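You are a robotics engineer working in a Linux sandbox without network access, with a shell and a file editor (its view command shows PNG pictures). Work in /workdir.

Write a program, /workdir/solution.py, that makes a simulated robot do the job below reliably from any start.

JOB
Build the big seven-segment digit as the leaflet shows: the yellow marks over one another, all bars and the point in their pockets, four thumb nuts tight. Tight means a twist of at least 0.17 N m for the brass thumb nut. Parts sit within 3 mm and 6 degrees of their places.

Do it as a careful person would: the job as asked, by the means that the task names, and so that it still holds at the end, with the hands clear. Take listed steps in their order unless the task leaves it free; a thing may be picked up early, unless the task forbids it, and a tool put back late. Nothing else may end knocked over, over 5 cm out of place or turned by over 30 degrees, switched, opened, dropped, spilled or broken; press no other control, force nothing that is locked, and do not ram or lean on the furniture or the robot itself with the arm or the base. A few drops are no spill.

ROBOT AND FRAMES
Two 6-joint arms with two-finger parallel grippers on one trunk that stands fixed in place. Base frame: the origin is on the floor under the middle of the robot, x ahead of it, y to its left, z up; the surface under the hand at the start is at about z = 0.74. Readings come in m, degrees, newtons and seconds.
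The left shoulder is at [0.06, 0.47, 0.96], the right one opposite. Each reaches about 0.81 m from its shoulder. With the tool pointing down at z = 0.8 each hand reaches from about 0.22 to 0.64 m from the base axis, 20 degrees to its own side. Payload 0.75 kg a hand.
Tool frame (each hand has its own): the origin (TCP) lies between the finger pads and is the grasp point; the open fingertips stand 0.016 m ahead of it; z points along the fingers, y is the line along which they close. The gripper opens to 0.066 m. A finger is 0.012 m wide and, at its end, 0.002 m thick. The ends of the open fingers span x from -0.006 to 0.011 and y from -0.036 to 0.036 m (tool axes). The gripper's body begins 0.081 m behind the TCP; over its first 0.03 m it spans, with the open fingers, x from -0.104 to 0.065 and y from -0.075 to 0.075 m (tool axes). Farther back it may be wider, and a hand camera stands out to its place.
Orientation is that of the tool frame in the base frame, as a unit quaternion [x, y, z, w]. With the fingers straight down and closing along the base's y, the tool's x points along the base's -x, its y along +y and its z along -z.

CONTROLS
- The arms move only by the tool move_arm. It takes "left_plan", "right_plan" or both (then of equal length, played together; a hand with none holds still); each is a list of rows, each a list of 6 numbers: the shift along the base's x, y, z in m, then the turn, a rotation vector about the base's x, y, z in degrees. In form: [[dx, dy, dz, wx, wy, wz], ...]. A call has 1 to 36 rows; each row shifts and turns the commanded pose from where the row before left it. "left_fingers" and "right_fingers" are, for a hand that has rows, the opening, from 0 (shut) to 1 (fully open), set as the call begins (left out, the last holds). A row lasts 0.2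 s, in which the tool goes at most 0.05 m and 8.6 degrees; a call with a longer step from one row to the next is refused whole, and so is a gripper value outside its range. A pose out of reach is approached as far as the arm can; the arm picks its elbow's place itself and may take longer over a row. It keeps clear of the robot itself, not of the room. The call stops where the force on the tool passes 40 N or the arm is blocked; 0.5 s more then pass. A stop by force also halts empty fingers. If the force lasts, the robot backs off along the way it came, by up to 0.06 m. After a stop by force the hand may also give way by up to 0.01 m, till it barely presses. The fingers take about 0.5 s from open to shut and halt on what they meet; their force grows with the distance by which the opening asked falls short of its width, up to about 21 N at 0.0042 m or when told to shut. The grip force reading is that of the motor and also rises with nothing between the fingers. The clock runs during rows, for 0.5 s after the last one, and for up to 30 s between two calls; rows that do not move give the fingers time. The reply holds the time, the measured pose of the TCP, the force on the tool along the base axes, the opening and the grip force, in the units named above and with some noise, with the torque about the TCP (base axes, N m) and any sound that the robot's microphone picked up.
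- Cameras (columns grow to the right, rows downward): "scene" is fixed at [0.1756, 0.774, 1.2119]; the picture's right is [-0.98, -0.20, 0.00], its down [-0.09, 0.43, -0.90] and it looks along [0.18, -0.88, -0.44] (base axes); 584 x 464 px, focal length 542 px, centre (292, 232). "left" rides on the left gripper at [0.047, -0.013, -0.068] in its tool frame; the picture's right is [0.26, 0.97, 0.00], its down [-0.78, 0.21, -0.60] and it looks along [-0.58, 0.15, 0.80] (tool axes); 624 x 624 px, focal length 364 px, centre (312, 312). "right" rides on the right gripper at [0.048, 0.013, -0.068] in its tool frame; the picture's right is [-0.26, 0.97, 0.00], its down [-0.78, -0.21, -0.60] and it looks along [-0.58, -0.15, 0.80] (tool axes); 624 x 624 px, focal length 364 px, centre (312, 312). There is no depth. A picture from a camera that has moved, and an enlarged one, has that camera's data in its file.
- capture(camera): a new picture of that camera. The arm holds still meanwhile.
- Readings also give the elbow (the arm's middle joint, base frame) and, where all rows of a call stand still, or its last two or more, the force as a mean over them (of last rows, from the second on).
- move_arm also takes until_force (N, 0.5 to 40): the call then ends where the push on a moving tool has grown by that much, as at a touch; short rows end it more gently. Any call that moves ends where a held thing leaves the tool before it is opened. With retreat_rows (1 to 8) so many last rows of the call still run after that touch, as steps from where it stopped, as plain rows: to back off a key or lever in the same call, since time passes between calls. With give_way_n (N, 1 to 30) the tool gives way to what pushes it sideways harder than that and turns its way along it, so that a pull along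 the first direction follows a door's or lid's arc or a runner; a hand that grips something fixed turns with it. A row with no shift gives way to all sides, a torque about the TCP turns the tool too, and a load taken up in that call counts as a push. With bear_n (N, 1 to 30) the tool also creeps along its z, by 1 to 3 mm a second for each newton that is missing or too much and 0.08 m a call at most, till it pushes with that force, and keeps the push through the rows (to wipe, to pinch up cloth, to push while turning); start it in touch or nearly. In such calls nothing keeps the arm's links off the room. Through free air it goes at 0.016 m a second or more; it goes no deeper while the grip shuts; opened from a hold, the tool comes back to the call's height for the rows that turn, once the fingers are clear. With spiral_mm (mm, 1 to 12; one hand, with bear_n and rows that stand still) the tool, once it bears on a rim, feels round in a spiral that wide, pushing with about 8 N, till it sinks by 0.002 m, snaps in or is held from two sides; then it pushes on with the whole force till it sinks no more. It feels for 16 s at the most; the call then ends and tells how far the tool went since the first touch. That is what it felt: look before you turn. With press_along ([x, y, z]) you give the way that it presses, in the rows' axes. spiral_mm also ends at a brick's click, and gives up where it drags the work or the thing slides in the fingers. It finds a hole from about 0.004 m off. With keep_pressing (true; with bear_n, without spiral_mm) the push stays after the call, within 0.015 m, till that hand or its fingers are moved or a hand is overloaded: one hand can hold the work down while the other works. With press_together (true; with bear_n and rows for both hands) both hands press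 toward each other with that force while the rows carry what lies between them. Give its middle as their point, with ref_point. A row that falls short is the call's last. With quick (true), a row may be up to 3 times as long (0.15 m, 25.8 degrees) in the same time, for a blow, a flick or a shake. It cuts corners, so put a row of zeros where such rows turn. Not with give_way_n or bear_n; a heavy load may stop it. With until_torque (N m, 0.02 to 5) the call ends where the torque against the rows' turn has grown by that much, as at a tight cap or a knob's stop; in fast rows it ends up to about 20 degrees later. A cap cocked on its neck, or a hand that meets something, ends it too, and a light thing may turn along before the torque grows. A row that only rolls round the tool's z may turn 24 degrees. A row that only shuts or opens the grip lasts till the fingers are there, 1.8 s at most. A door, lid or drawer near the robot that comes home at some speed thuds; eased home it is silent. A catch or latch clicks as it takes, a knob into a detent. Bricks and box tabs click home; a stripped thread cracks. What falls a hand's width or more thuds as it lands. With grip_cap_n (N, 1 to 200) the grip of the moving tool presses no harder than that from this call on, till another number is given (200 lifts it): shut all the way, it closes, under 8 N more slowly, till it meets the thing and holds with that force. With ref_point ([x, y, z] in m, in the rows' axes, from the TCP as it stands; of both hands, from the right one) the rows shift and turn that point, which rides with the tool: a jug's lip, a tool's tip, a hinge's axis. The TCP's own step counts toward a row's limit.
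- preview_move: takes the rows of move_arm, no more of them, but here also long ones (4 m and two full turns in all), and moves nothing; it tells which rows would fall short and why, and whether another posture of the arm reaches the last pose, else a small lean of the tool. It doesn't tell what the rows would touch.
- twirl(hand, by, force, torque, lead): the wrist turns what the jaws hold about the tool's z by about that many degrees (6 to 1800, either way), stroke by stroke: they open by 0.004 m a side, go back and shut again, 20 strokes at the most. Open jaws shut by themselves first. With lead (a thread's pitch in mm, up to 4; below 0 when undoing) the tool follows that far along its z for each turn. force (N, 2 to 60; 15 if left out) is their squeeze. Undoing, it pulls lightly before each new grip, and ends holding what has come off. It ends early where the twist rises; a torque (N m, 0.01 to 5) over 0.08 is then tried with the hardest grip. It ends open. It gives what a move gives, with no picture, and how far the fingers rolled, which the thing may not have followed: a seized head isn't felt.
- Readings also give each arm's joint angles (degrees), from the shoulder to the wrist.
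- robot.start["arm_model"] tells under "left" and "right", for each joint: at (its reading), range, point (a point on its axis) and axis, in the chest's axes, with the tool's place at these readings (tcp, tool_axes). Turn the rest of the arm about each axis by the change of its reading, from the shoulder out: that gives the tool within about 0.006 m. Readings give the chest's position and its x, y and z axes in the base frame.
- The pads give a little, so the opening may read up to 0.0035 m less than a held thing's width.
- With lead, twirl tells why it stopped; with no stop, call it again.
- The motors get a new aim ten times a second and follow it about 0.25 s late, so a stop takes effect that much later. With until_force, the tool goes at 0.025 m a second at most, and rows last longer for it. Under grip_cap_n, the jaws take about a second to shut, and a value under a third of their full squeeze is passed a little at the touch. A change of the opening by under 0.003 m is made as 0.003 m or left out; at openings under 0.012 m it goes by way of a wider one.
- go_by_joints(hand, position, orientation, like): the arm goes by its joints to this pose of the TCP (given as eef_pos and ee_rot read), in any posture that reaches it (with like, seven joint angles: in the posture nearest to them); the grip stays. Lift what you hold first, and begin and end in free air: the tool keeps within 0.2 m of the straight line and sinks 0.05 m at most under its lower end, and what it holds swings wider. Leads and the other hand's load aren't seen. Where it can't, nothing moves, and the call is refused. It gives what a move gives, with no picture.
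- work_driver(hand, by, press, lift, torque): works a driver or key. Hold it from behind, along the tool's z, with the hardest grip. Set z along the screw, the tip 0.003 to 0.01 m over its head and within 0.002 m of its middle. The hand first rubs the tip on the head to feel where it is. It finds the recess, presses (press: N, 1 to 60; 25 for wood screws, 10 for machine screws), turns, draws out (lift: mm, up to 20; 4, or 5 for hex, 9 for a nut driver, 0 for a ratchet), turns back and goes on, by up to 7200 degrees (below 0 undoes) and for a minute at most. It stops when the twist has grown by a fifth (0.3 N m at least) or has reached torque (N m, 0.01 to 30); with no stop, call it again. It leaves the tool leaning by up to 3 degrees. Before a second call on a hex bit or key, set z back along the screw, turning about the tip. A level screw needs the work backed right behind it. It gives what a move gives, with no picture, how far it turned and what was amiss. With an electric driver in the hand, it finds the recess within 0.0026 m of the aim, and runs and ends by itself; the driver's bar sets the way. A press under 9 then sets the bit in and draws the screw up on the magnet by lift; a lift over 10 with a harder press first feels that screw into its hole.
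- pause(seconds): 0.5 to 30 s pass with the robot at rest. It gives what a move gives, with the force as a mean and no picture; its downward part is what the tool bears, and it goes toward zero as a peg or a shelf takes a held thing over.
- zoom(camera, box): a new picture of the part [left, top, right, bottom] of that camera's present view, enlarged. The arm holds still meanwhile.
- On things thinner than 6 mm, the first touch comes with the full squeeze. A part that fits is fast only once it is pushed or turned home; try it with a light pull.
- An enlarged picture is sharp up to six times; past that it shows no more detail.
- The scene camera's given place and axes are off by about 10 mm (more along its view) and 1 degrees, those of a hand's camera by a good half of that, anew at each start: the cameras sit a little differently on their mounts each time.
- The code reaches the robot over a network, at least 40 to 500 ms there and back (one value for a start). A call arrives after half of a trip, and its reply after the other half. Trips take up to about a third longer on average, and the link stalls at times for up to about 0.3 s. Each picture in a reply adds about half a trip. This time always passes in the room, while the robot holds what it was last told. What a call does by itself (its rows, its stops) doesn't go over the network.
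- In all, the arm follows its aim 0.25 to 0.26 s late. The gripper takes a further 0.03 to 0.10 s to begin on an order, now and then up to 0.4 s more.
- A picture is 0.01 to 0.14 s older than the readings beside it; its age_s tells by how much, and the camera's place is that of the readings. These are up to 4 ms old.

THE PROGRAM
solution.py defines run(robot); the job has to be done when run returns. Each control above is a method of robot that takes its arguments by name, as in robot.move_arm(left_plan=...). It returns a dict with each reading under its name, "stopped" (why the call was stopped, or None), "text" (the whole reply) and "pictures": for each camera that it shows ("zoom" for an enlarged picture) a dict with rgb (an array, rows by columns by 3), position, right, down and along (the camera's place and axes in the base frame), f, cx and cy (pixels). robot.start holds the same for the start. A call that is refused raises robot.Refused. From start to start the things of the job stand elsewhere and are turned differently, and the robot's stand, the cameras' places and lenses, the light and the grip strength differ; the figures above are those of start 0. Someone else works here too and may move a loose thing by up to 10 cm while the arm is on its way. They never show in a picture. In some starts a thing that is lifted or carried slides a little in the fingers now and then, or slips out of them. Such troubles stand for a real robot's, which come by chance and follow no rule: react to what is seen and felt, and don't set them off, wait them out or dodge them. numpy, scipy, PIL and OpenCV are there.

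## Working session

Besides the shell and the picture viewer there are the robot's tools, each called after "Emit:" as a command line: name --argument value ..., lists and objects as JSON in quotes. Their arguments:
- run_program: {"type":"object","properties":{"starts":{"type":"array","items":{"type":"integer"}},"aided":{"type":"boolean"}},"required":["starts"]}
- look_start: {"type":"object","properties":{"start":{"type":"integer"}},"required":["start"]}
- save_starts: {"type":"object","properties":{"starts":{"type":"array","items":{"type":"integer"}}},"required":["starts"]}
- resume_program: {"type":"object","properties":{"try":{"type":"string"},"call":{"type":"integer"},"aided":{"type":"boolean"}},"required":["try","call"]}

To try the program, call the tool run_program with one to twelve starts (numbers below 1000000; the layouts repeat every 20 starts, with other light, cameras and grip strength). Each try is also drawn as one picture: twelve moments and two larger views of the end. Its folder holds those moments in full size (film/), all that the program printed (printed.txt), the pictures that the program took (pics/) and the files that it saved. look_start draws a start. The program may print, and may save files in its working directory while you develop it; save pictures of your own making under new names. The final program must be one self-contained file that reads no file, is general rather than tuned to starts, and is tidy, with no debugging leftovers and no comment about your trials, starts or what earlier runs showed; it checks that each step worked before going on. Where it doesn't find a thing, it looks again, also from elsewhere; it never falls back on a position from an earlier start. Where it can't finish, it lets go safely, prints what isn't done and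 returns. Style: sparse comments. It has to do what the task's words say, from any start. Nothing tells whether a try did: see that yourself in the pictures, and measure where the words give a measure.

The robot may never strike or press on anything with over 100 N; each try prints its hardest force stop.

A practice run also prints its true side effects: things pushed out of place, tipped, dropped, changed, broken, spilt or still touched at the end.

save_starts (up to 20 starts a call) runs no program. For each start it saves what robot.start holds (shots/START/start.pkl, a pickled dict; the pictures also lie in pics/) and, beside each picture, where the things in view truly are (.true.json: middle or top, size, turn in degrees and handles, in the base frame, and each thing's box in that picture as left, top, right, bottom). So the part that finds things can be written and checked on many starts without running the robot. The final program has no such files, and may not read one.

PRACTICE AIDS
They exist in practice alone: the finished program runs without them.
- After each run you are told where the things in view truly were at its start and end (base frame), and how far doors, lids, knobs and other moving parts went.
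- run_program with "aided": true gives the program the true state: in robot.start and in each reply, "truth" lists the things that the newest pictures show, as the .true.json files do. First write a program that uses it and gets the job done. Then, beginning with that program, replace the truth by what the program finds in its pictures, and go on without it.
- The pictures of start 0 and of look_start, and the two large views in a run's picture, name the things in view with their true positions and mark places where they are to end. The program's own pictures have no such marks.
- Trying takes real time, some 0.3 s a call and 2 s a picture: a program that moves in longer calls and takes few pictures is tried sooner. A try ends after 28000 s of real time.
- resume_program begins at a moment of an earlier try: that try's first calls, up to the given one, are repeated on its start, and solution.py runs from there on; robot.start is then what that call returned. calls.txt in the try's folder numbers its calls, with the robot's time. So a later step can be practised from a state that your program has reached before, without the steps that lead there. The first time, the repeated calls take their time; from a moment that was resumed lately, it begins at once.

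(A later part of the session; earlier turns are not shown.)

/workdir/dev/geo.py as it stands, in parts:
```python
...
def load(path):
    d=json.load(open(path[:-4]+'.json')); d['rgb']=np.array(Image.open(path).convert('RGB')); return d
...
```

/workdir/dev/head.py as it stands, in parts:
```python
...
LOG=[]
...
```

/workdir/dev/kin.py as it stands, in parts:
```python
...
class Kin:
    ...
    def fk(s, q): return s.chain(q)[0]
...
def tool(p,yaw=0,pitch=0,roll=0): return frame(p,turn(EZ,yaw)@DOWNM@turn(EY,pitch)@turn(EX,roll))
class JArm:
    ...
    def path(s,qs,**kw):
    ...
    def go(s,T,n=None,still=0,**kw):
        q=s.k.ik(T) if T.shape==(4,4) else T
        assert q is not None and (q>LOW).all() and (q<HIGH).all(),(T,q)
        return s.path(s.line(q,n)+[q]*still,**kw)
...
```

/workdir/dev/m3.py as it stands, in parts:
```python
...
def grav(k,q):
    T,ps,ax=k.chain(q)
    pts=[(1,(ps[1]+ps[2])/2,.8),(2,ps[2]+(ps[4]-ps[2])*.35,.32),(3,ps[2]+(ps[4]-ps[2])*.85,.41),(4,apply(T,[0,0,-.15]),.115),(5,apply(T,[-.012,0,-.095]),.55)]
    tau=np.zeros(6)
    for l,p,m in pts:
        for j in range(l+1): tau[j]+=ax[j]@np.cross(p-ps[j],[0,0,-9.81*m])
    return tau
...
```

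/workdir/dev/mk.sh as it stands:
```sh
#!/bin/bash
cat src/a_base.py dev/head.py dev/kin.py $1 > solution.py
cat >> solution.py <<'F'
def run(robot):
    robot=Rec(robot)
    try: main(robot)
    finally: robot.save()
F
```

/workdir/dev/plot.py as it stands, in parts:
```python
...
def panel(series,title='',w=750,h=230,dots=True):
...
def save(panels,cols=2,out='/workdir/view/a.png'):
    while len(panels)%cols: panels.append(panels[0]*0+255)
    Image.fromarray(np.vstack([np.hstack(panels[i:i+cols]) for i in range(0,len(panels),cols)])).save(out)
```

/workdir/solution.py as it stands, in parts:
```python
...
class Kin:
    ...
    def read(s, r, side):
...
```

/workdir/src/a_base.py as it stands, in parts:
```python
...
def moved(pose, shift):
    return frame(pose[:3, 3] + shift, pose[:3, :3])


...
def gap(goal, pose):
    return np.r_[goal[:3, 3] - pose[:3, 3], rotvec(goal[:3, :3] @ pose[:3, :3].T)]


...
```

Emit:
run_program --starts '[0,29,41]' --aided true

```text
start 0: the program ran to its end; ended at 348 s after 352 calls; force stops 0; side effects: none; picture: runs/007_start0/film.png
truly, at the start (base frame, m): green lamp board middle [0.385, 0.075, 0.765], turned -90.0 degrees; black reflector middle [0.385, -0.235, 0.759], turned -90.0 degrees; red decimal point middle [0.452, -0.435, 0.76], turned 37.0 degrees; red segment bar middle [0.295, -0.345, 0.76], turned -90.0 degrees; red segment bar middle [0.295, -0.42, 0.76], turned -90.0 degrees; red segment bar middle [0.347, -0.345, 0.76], turned -90.0 degrees; red segment bar middle [0.347, -0.42, 0.76], turned -90.0 degrees; red segment bar middle [0.399, -0.345, 0.76], turned -90.0 degrees; red segment bar middle [0.399, -0.42, 0.76], turned -90.0 degrees; red segment bar middle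 [0.451, -0.345, 0.76], turned -90.0 degrees; white spacer middle [0.385, 0.21, 0.759], turned -107.0 degrees; white spacer middle [0.445, 0.201, 0.759], turned 56.0 degrees; white spacer middle [0.338, 0.251, 0.759], turned -104.0 degrees; white spacer middle [0.269, 0.297, 0.759], turned -108.0 degrees; brass thumb nut middle [0.293, 0.231, 0.756], turned 104.0 degrees; brass thumb nut middle [0.31, 0.321, 0.747], turned -73.0 degrees
truly, at the end (base frame, m): green lamp board middle [0.385, 0.075, 0.765], turned -90.0 degrees; black reflector middle [0.385, -0.235, 0.759], turned -90.0 degrees; red decimal point middle [0.452, -0.435, 0.76], turned 37.0 degrees; red segment bar middle [0.295, -0.345, 0.76], turned -90.0 degrees; red segment bar middle [0.295, -0.42, 0.76], turned -90.0 degrees; red segment bar middle [0.347, -0.345, 0.76], turned -90.0 degrees; red segment bar middle [0.347, -0.42, 0.76], turned -90.0 degrees; red segment bar middle [0.399, -0.345, 0.76], turned -90.0 degrees; red segment bar middle [0.399, -0.42, 0.76], turned -90.0 degrees; red segment bar middle [0.451, -0.345, 0.76], turned -90.0 degrees; white spacer middle [0.385, 0.21, 0.759], turned -107.0 degrees; white spacer middle [0.445, 0.201, 0.759], turned 56.0 degrees; white spacer middle [0.338, 0.251, 0.759], turned -104.0 degrees; white spacer middle [0.269, 0.297, 0.759], turned -108.0 degrees; brass thumb nut middle [0.293, 0.231, 0.756], turned 104.0 degrees; brass thumb nut middle [0.31, 0.321, 0.747], turned -73.0 degrees
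166.36519193649292

start 29: the program ran to its end; ended at 433 s after 338 calls; force stops 0; side effects: none; picture: runs/007_start29/film.png
truly, at the start (base frame, m): green lamp board middle [0.435, 0.125, 0.765], turned -90.0 degrees; black reflector middle [0.435, -0.185, 0.759], turned -90.0 degrees; red decimal point middle [0.534, -0.388, 0.76], turned -64.0 degrees; red segment bar middle [0.345, -0.295, 0.76], turned -90.0 degrees; red segment bar middle [0.345, -0.37, 0.76], turned -90.0 degrees; red segment bar middle [0.397, -0.295, 0.76], turned -90.0 degrees; red segment bar middle [0.397, -0.37, 0.76], turned -90.0 degrees; red segment bar middle [0.449, -0.295, 0.76], turned -90.0 degrees; red segment bar middle [0.449, -0.37, 0.76], turned -90.0 degrees; red segment bar middle [0.501, -0.295, 0.76], turned -90.0 degrees; white spacer middle [0.366, 0.368, 0.747], turned 166.0 degrees; white spacer middle [0.45, 0.319, 0.759], turned -109.0 degrees; white spacer middle [0.395, 0.303, 0.759], turned -154.0 degrees; white spacer middle [0.519, 0.232, 0.759], turned 90.0 degrees; brass thumb nut middle [0.451, 0.271, 0.756], turned 36.0 degrees; brass thumb nut middle [0.347, 0.248, 0.756], turned -71.0 degrees
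truly, at the end (base frame, m): green lamp board middle [0.435, 0.125, 0.765], turned -90.0 degrees; black reflector middle [0.435, -0.185, 0.759], turned -90.0 degrees; red decimal point middle [0.534, -0.388, 0.76], turned -64.0 degrees; red segment bar middle [0.345, -0.295, 0.76], turned -90.0 degrees; red segment bar middle [0.345, -0.37, 0.76], turned -90.0 degrees; red segment bar middle [0.397, -0.295, 0.76], turned -90.0 degrees; red segment bar middle [0.397, -0.37, 0.76], turned -90.0 degrees; red segment bar middle [0.449, -0.295, 0.76], turned -90.0 degrees; red segment bar middle [0.449, -0.37, 0.76], turned -90.0 degrees; white spacer middle [0.366, 0.368, 0.747], turned 166.0 degrees; white spacer middle [0.45, 0.319, 0.759], turned -109.0 degrees; white spacer middle [0.395, 0.303, 0.759], turned -154.0 degrees; white spacer middle [0.519, 0.232, 0.759], turned 90.0 degrees; brass thumb nut middle [0.451, 0.271, 0.756], turned 36.0 degrees; brass thumb nut middle [0.347, 0.248, 0.756], turned -71.0 degrees; brass thumb nut middle [0.421, 0.375, 0.747], turned -7.0 degrees
219.46139883995056

start 41: the program ran to its end; ended at 454 s after 338 calls; force stops 0; side effects: none; picture: runs/007_start41/film.png
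truly, at the start (base frame, m): green lamp board middle [0.385, 0.175, 0.765], turned -90.0 degrees; black reflector middle [0.385, -0.135, 0.759], turned -90.0 degrees; red decimal point middle [0.482, -0.258, 0.76], turned -120.0 degrees; red segment bar middle [0.295, -0.245, 0.76], turned -90.0 degrees; red segment bar middle [0.298, -0.305, 0.76], turned -175.0 degrees; red segment bar middle [0.481, -0.322, 0.76], turned 130.0 degrees; red segment bar middle [0.347, -0.32, 0.76], turned -90.0 degrees; red segment bar middle [0.399, -0.245, 0.76], turned -90.0 degrees; red segment bar middle [0.413, -0.309, 0.76], turned -6.0 degrees; red segment bar middle [0.451, -0.245, 0.76], turned -90.0 degrees; white spacer middle [0.301, 0.27, 0.759], turned 46.0 degrees; white spacer middle [0.322, 0.422, 0.747], turned 164.0 degrees; white spacer middle [0.352, 0.418, 0.75], turned 82.0 degrees; white spacer middle [0.469, 0.282, 0.759], turned 90.0 degrees; brass thumb nut middle [0.301, 0.35, 0.756], turned 90.0 degrees; brass thumb nut middle [0.344, 0.289, 0.756], turned -95.0 degrees
truly, at the end (base frame, m): green lamp board middle [0.385, 0.175, 0.765], turned -90.0 degrees; black reflector middle [0.385, -0.135, 0.759], turned -90.0 degrees; red decimal point middle [0.482, -0.258, 0.76], turned -120.0 degrees; red segment bar middle [0.295, -0.245, 0.76], turned -90.0 degrees; red segment bar middle [0.298, -0.305, 0.76], turned -175.0 degrees; red segment bar middle [0.481, -0.322, 0.76], turned 130.0 degrees; red segment bar middle [0.347, -0.32, 0.76], turned -90.0 degrees; red segment bar middle [0.399, -0.245, 0.76], turned -90.0 degrees; red segment bar middle [0.413, -0.309, 0.76], turned -6.0 degrees; red segment bar middle [0.451, -0.245, 0.76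], turned -90.0 degrees; white spacer middle [0.301, 0.27, 0.759], turned 46.0 degrees; white spacer middle [0.322, 0.422, 0.747], turned 164.0 degrees; white spacer middle [0.352, 0.418, 0.75], turned 82.0 degrees; white spacer middle [0.469, 0.282, 0.759], turned 90.0 degrees; brass thumb nut middle [0.301, 0.35, 0.756], turned 90.0 degrees; brass thumb nut middle [0.344, 0.289, 0.756], turned -95.0 degrees
236.00939917564392
```

```bash
cd /workdir; ls -d runs/007*; stat -c '%y %n' runs/007*/solution.py runs/007*/log.pkl; cd dev; cat > m4.py <<'E'
exec(open('m3.py').read().split("if __name__")[0])
from plot import *
import glob
P=[]
for run in sorted(glob.glob('../runs/007*'))[:2]:
    L=pickle.load(open(run+'/log.pkl','rb'))
    S=[r for n,kw,r in L if 'sweep' in r]
    E=np.degrees([r['qc'][-1]-Kin(r['side']).read(r,r['side']) for r in S]); t=np.arange(len(E))
    P.append([panel([(t,E[:,j])],f'{run[8:]} J{j+1} cmd-read',w=900,h=190) for j in range(6)])
    print(np.array([grav(Kin(r['side']),r['qc'][-1])[[1,2,3,4]] for r in S[::40]]).T)
save([p for pair in zip(*P) for p in pair])
E
python3 m4.py
```

```text
runs/007_start0
runs/007_start29
runs/007_start41
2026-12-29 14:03:18.432132646 +0000 runs/007_start0/solution.py
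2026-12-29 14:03:19.021572964 +0000 runs/007_start29/solution.py
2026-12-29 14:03:18.827750125 +0000 runs/007_start41/solution.py
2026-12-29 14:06:26.858339974 +0000 runs/007_start0/log.pkl
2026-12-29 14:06:59.134341517 +0000 runs/007_start29/log.pkl
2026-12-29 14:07:15.642342306 +0000 runs/007_start41/log.pkl
[[3.41 5.76 7.63 8.47 3.41 5.76 7.63 8.47]
 [2.68 2.97 3.3  3.63 2.68 2.97 3.3  3.63]
 [0.03 0.03 0.05 0.02 0.03 0.03 0.05 0.02]
 [0.05 0.05 0.04 0.32 0.05 0.05 0.04 0.32]]
[[3.41 5.76 7.63 8.47 3.41 5.76 7.63 8.47]
 [2.68 2.97 3.3  3.63 2.68 2.97 3.3  3.63]
 [0.03 0.03 0.05 0.02 0.03 0.03 0.05 0.02]
 [0.05 0.05 0.04 0.32 0.05 0.05 0.04 0.32]]
```

View /workdir/view/a.png

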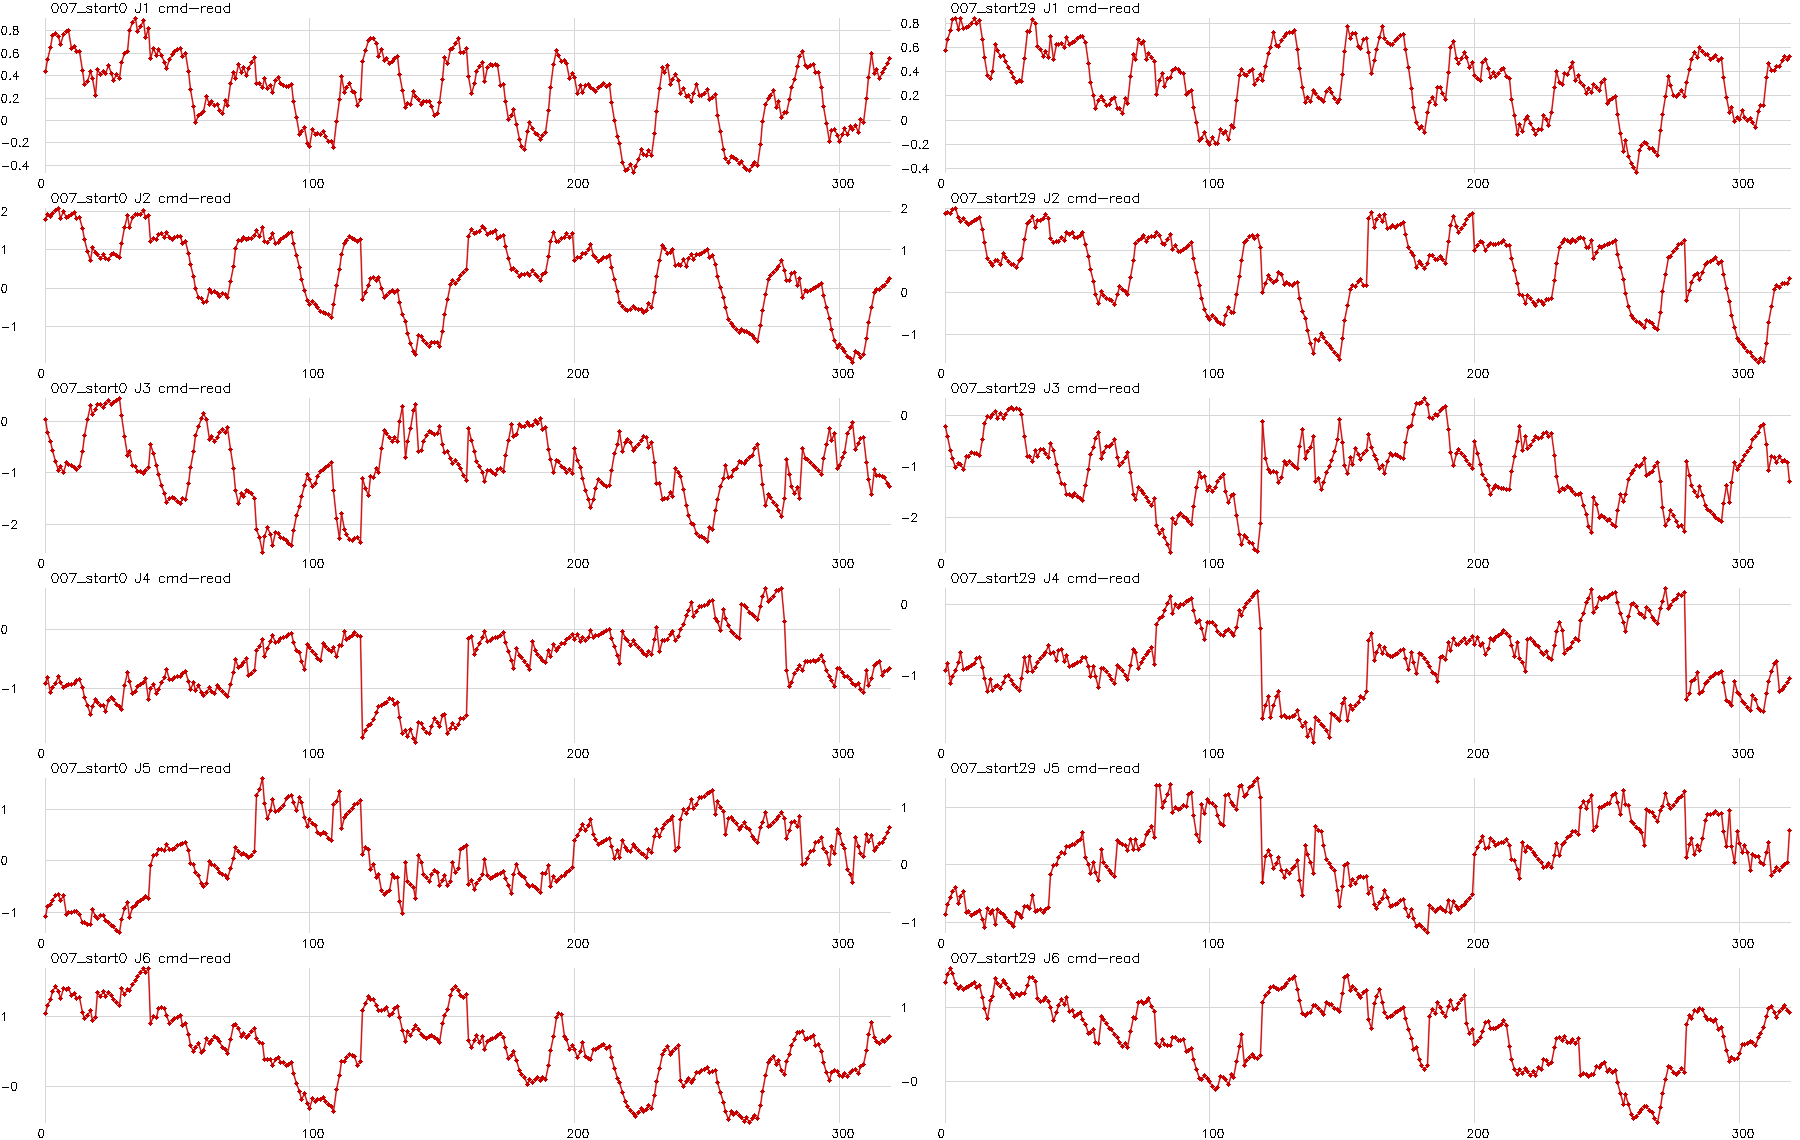

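```bash
cd /workdir/dev; cat > m5.py <<'E'
exec(open('m3.py').read().split("if __name__")[0])
from plot import *
import glob
P=[]
D=[]
for run in sorted(glob.glob('../runs/007*')):
    L=pickle.load(open(run+'/log.pkl','rb'))
    S=[r for n,kw,r in L if 'sweep' in r]
    k={s:Kin(s) for s in('left','right')}
    D.append((np.array([r['qc'][-1] for r in S]),np.array([k[r['side']].read(r,r['side']) for r in S]),np.array([gap(k[r['side']].fk(r['qc'][-1]),k[r['side']].fk(k[r['side']].read(r,r['side']))) for r in S])))
for i in range(8):
    sl=slice(i*40,i*40+40)
    print(i,np.degrees(D[0][0][i*40]).round(0),*[np.r_[d[2][sl,:3].mean(0)*1000,np.degrees(d[2][sl,3:].mean(0))].round(1) for d in D])
for j in range(6):
    for sl in (slice(40,80),slice(120,160)):
        t=np.arange(40); z=D[0][0][sl][0,j]
        P.append(panel([(t,np.degrees(D[0][0][sl,j]-z))]+[(t,np.degrees(d[1][sl,j]-z)) for d in D],f'J{j+1}',w=700,h=180))
save(P)
E
python3 m5.py
```

```text
0 [ 30.  -3. 131.   0.  52.  30.] [ 3.3 -1.9 -5.8  0.8 -0.3  0.1] [ 3.1 -2.2 -4.8  0.7 -0.3  0.1] [ 2.2 -1.5 -4.2  0.3  0.1 -0. ]
1 [32. 20. 98.  0. 62. 32.] [ 3.5 -2.3 -1.2  0.6 -0.5 -0. ] [ 3.8 -3.  -0.4  0.6 -0.5 -0. ] [ 2.  -1.9 -0.1  0.  -0.1 -0. ]
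2 [51. 42. 58.  0. 80. 51.] [ 2.3 -3.2  3.3 -0.  -0.3 -0. ] [ 1.8 -3.8  5.  -0.1 -0.3  0.1] [ 0.1 -2.6  5.3 -0.6 -0.  -0. ]
3 [49. 53. 40. -2. 63.  4.] [ 2.1 -2.6  9.9 -0.2 -1.7  0.4] [ 2.  -3.  10.1 -0.2 -1.7  0.5] [ 0.8 -1.4 11.  -0.3 -1.1  0.1]
4 [ 30.  -3. 131.   0.  52.  30.] [ 2.9  2.  -2.5 -0.3 -0.  -0.1] [ 3.2  2.  -4.5 -0.5 -0.2 -0. ] [ 3.8  2.7 -5.3 -0.8 -0.2 -0.2]
5 [32. 20. 98.  0. 62. 32.] [ 3.1  1.8  1.8 -0.  -0.2 -0. ] [ 3.5  2.  -0.2 -0.4 -0.3  0. ] [ 3.6  3.  -1.2 -0.5 -0.4 -0.1]
6 [51. 42. 58.  0. 80. 51.] [ 1.4  3.1  7.5  0.6 -0.1 -0. ] [ 1.9  2.9  4.7  0.2 -0.2  0.1] [ 2.   4.1  4.2  0.1 -0.3 -0. ]
7 [49. 53. 40. -2. 63.  4.] [ 1.4  2.1 11.6  0.5 -1.1 -0.2] [ 2.1  2.4 10.3  0.2 -1.4 -0.3] [ 2.3  2.8 10.   0.4 -1.6 -0.6]
```

View /workdir/view/a.png

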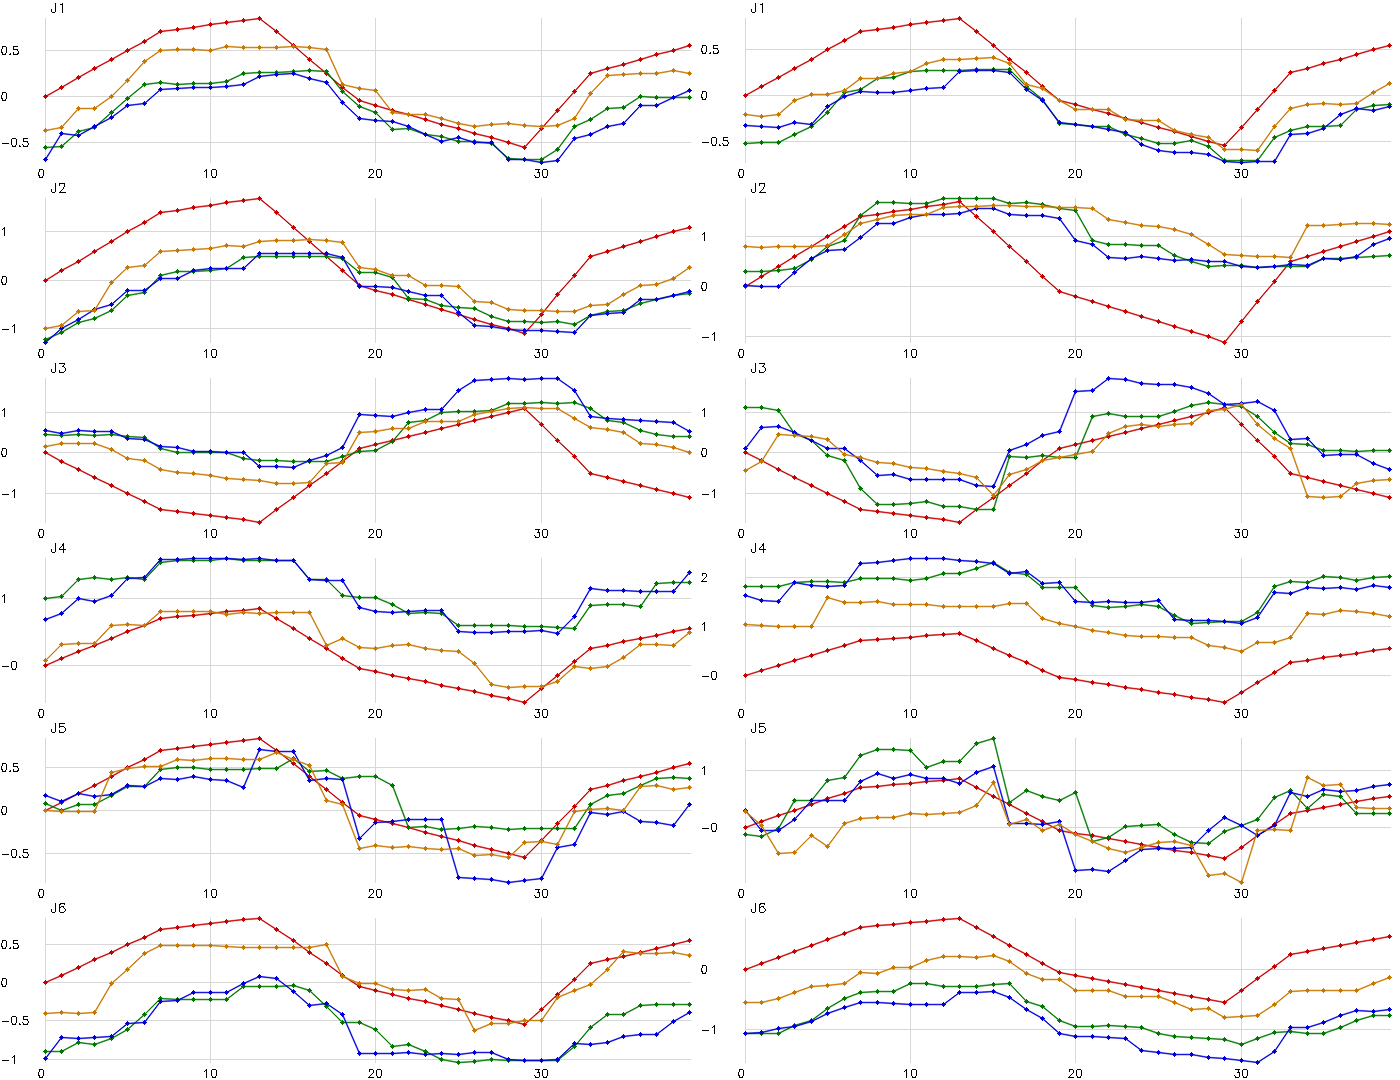

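```bash
cd /workdir; cat > dev/x5.py <<'E'
def main(robot):
    A=JArm(robot,'left')
    T=tool((.42,.25,.88)); A.go(moved(T,[0,0,.04])); A.go(T,still=2); q0=A.qc.copy()
    for kick in (0,1):
        for j in (4,3,5,0):
            x=0
            for st,n in ((.05,16),(-.05,26),(.05,10)):
                for i in range(n):
                    x+=st*(2 if j==5 else .6 if j==0 else 1); q=q0+np.radians(x)*np.eye(6)[j]
                    A.path([q+np.radians(3)*np.eye(6)[5],q] if kick else [q]); LOG[-1][2]['sweep']=(kick,j)
E
dev/mk.sh dev/x5.py
```

```text
(no output)
```

Emit:
run_program --starts '[0]' --aided true

```text
start 0: the program ran to its end; ended at 384 s after 418 calls; force stops 0; side effects: none; picture: runs/008_start0/film.png
truly, at the start (base frame, m): green lamp board middle [0.385, 0.075, 0.765], turned -90.0 degrees; black reflector middle [0.385, -0.235, 0.759], turned -90.0 degrees; red decimal point middle [0.452, -0.435, 0.76], turned 37.0 degrees; red segment bar middle [0.295, -0.345, 0.76], turned -90.0 degrees; red segment bar middle [0.295, -0.42, 0.76], turned -90.0 degrees; red segment bar middle [0.347, -0.345, 0.76], turned -90.0 degrees; red segment bar middle [0.347, -0.42, 0.76], turned -90.0 degrees; red segment bar middle [0.399, -0.345, 0.76], turned -90.0 degrees; red segment bar middle [0.399, -0.42, 0.76], turned -90.0 degrees; red segment bar middle [0.451, -0.345, 0.76], turned -90.0 degrees; white spacer middle [0.385, 0.21, 0.759], turned -107.0 degrees; white spacer middle [0.445, 0.201, 0.759], turned 56.0 degrees; white spacer middle [0.338, 0.251, 0.759], turned -104.0 degrees; white spacer middle [0.269, 0.297, 0.759], turned -108.0 degrees; brass thumb nut middle [0.293, 0.231, 0.756], turned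 104.0 degrees; brass thumb nut middle [0.31, 0.321, 0.747], turned -73.0 degrees
truly, at the end (base frame, m): green lamp board middle [0.385, 0.075, 0.765], turned -90.0 degrees; black reflector middle [0.385, -0.235, 0.759], turned -90.0 degrees; red decimal point middle [0.452, -0.435, 0.76], turned 37.0 degrees; red segment bar middle [0.295, -0.345, 0.76], turned -90.0 degrees; red segment bar middle [0.295, -0.42, 0.76], turned -90.0 degrees; red segment bar middle [0.347, -0.345, 0.76], turned -90.0 degrees; red segment bar middle [0.347, -0.42, 0.76], turned -90.0 degrees; red segment bar middle [0.399, -0.345, 0.76], turned -90.0 degrees; red segment bar middle [0.399, -0.42, 0.76], turned -90.0 degrees; red segment bar middle [0.451, -0.345, 0.76], turned -90.0 degrees; white spacer middle [0.385, 0.21, 0.759], turned -107.0 degrees; white spacer middle [0.445, 0.201, 0.759], turned 56.0 degrees; white spacer middle [0.338, 0.251, 0.759], turned -104.0 degrees; white spacer middle [0.269, 0.297, 0.759], turned -108.0 degrees; brass thumb nut middle [0.293, 0.231, 0.756], turned 104.0 degrees; brass thumb nut middle [0.31, 0.321, 0.747], turned -73.0 degrees
```

```bash
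cd /workdir/dev; cat > m6.py <<'E'
exec(open('m3.py').read().split("if __name__")[0])
from plot import *
import glob
L=pickle.load(open(sorted(glob.glob('../runs/0*'))[-1]+'/log.pkl','rb')); k=Kin('left'); P=[]
for j in (4,3,5,0):
    for kick in (0,1):
        S=[r for n,kw,r in L if r.get('sweep')==(kick,j)]
        C=np.degrees([r['qc'][-1] for r in S]); Q=np.degrees([k.read(r,'left') for r in S]); z=C[-1]; t=np.arange(len(S))
        P.append(panel([(t,C[:,j]-z[j])]+[(t,Q[:,i]-z[i]) for i in range(6)],f'sweep J{j+1} kick {kick}: red cmd, green J1 blue J2 orange J3 purple J4 teal J5 grey J6',w=750,h=280))
save(P)
E
python3 m6.py
```

```text
(no output)
```

View /workdir/view/a.png

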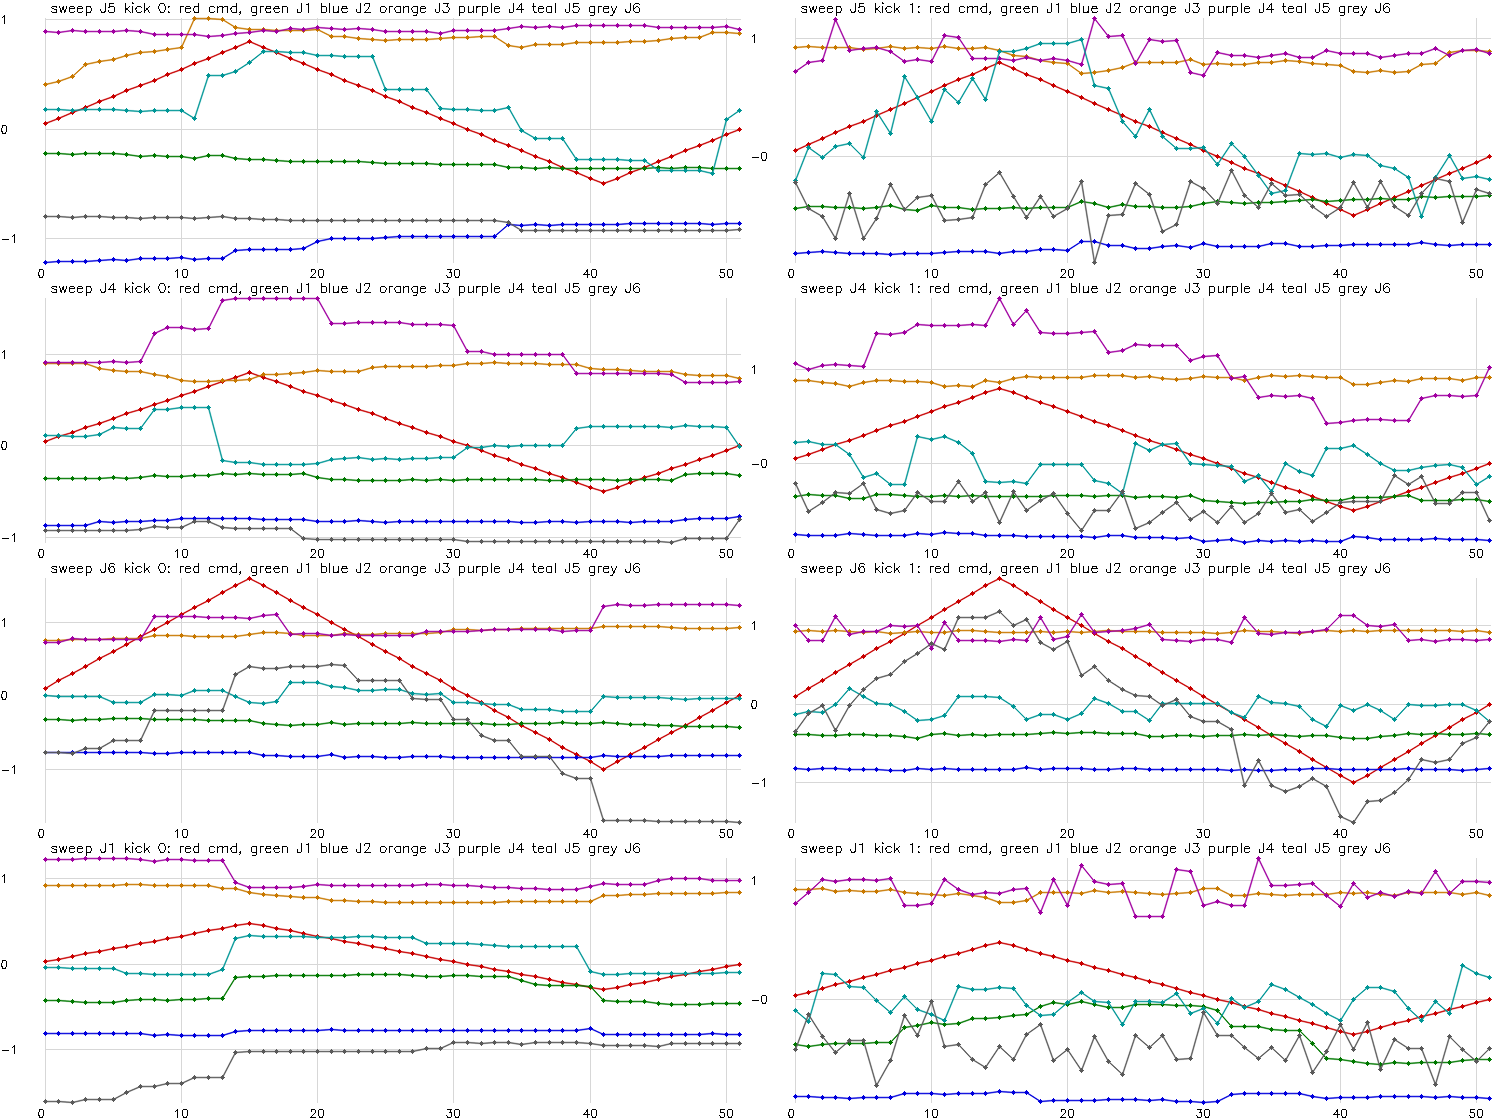

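```bash
cd /workdir; ls; ls dev src runs; cat src/a_base.py
```

```text
dev
pics
runs
shots
solution.py
src
start0
view
dev:
edge0.py
geo.py
head.py
kin.py
m1.py
m2.pkl
m2.py
m3.py
m4.py
m5.py
m6.py
mk.sh
plot.py
sheet.py
tile.py
x2.py
x3.py
x4.py
x5.py

runs:
002_start1
003_start0
004_start0
005_start0
005_start1
005_start9
006_start0
007_start0
007_start29
007_start41
008_start0

src:
a_base.py
"""Builds the big seven-segment digit with two soft arms, guided by the hand cameras."""
import itertools

import cv2
import numpy as np
from scipy.spatial.transform import Rotation

MM = 0.001
EX, EY, EZ = np.eye(3)


def unit(v):
    v = np.asarray(v, float)
    return v / np.maximum(np.linalg.norm(v, axis=-1, keepdims=True), 1e-12)


def norm(v):
    return float(np.linalg.norm(v))


def rot(vector):
    return cv2.Rodrigues(np.asarray(vector, float))[0]


def turn(axis, degrees):
    return rot(unit(axis) * np.radians(degrees))


def rotvec(matrix):
    return Rotation.from_matrix(matrix[:3, :3]).as_rotvec()


def frame(position=(0, 0, 0), rotation=None):
    pose = np.eye(4)
    pose[:3, 3] = position
    if rotation is not None:
        pose[:3, :3] = rotation
    return pose


def inv(pose):
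    return frame(-pose[:3, :3].T @ pose[:3, 3], pose[:3, :3].T)


def apply(pose, points):
    return np.asarray(points, float) @ pose[:3, :3].T + pose[:3, 3]


def moved(pose, shift):
    return frame(pose[:3, 3] + shift, pose[:3, :3])


def nudged(pose, step):
    """The pose shifted by step[:3] and turned about its own origin by step[3:], in the outer axes."""
    return frame(pose[:3, 3] + step[:3], rot(step[3:]) @ pose[:3, :3])


def gap(goal, pose):
    return np.r_[goal[:3, 3] - pose[:3, 3], rotvec(goal[:3, :3] @ pose[:3, :3].T)]


def angle(a, b):
    return float(np.degrees(np.arccos(np.clip(unit(a) @ unit(b), -1, 1))))


def yaw_of(pose):
    return float(np.degrees(np.arctan2(pose[1, 0], pose[0, 0])))


def wrap(degrees, period=360):
    return (degrees + period / 2) % period - period / 2


def aligning(a, b):
    """The smallest rotation that takes direction a to direction b."""
    axis = np.cross(a, b)
    return turn(axis, angle(a, b)) if norm(axis) > 1e-9 else np.eye(3)
```

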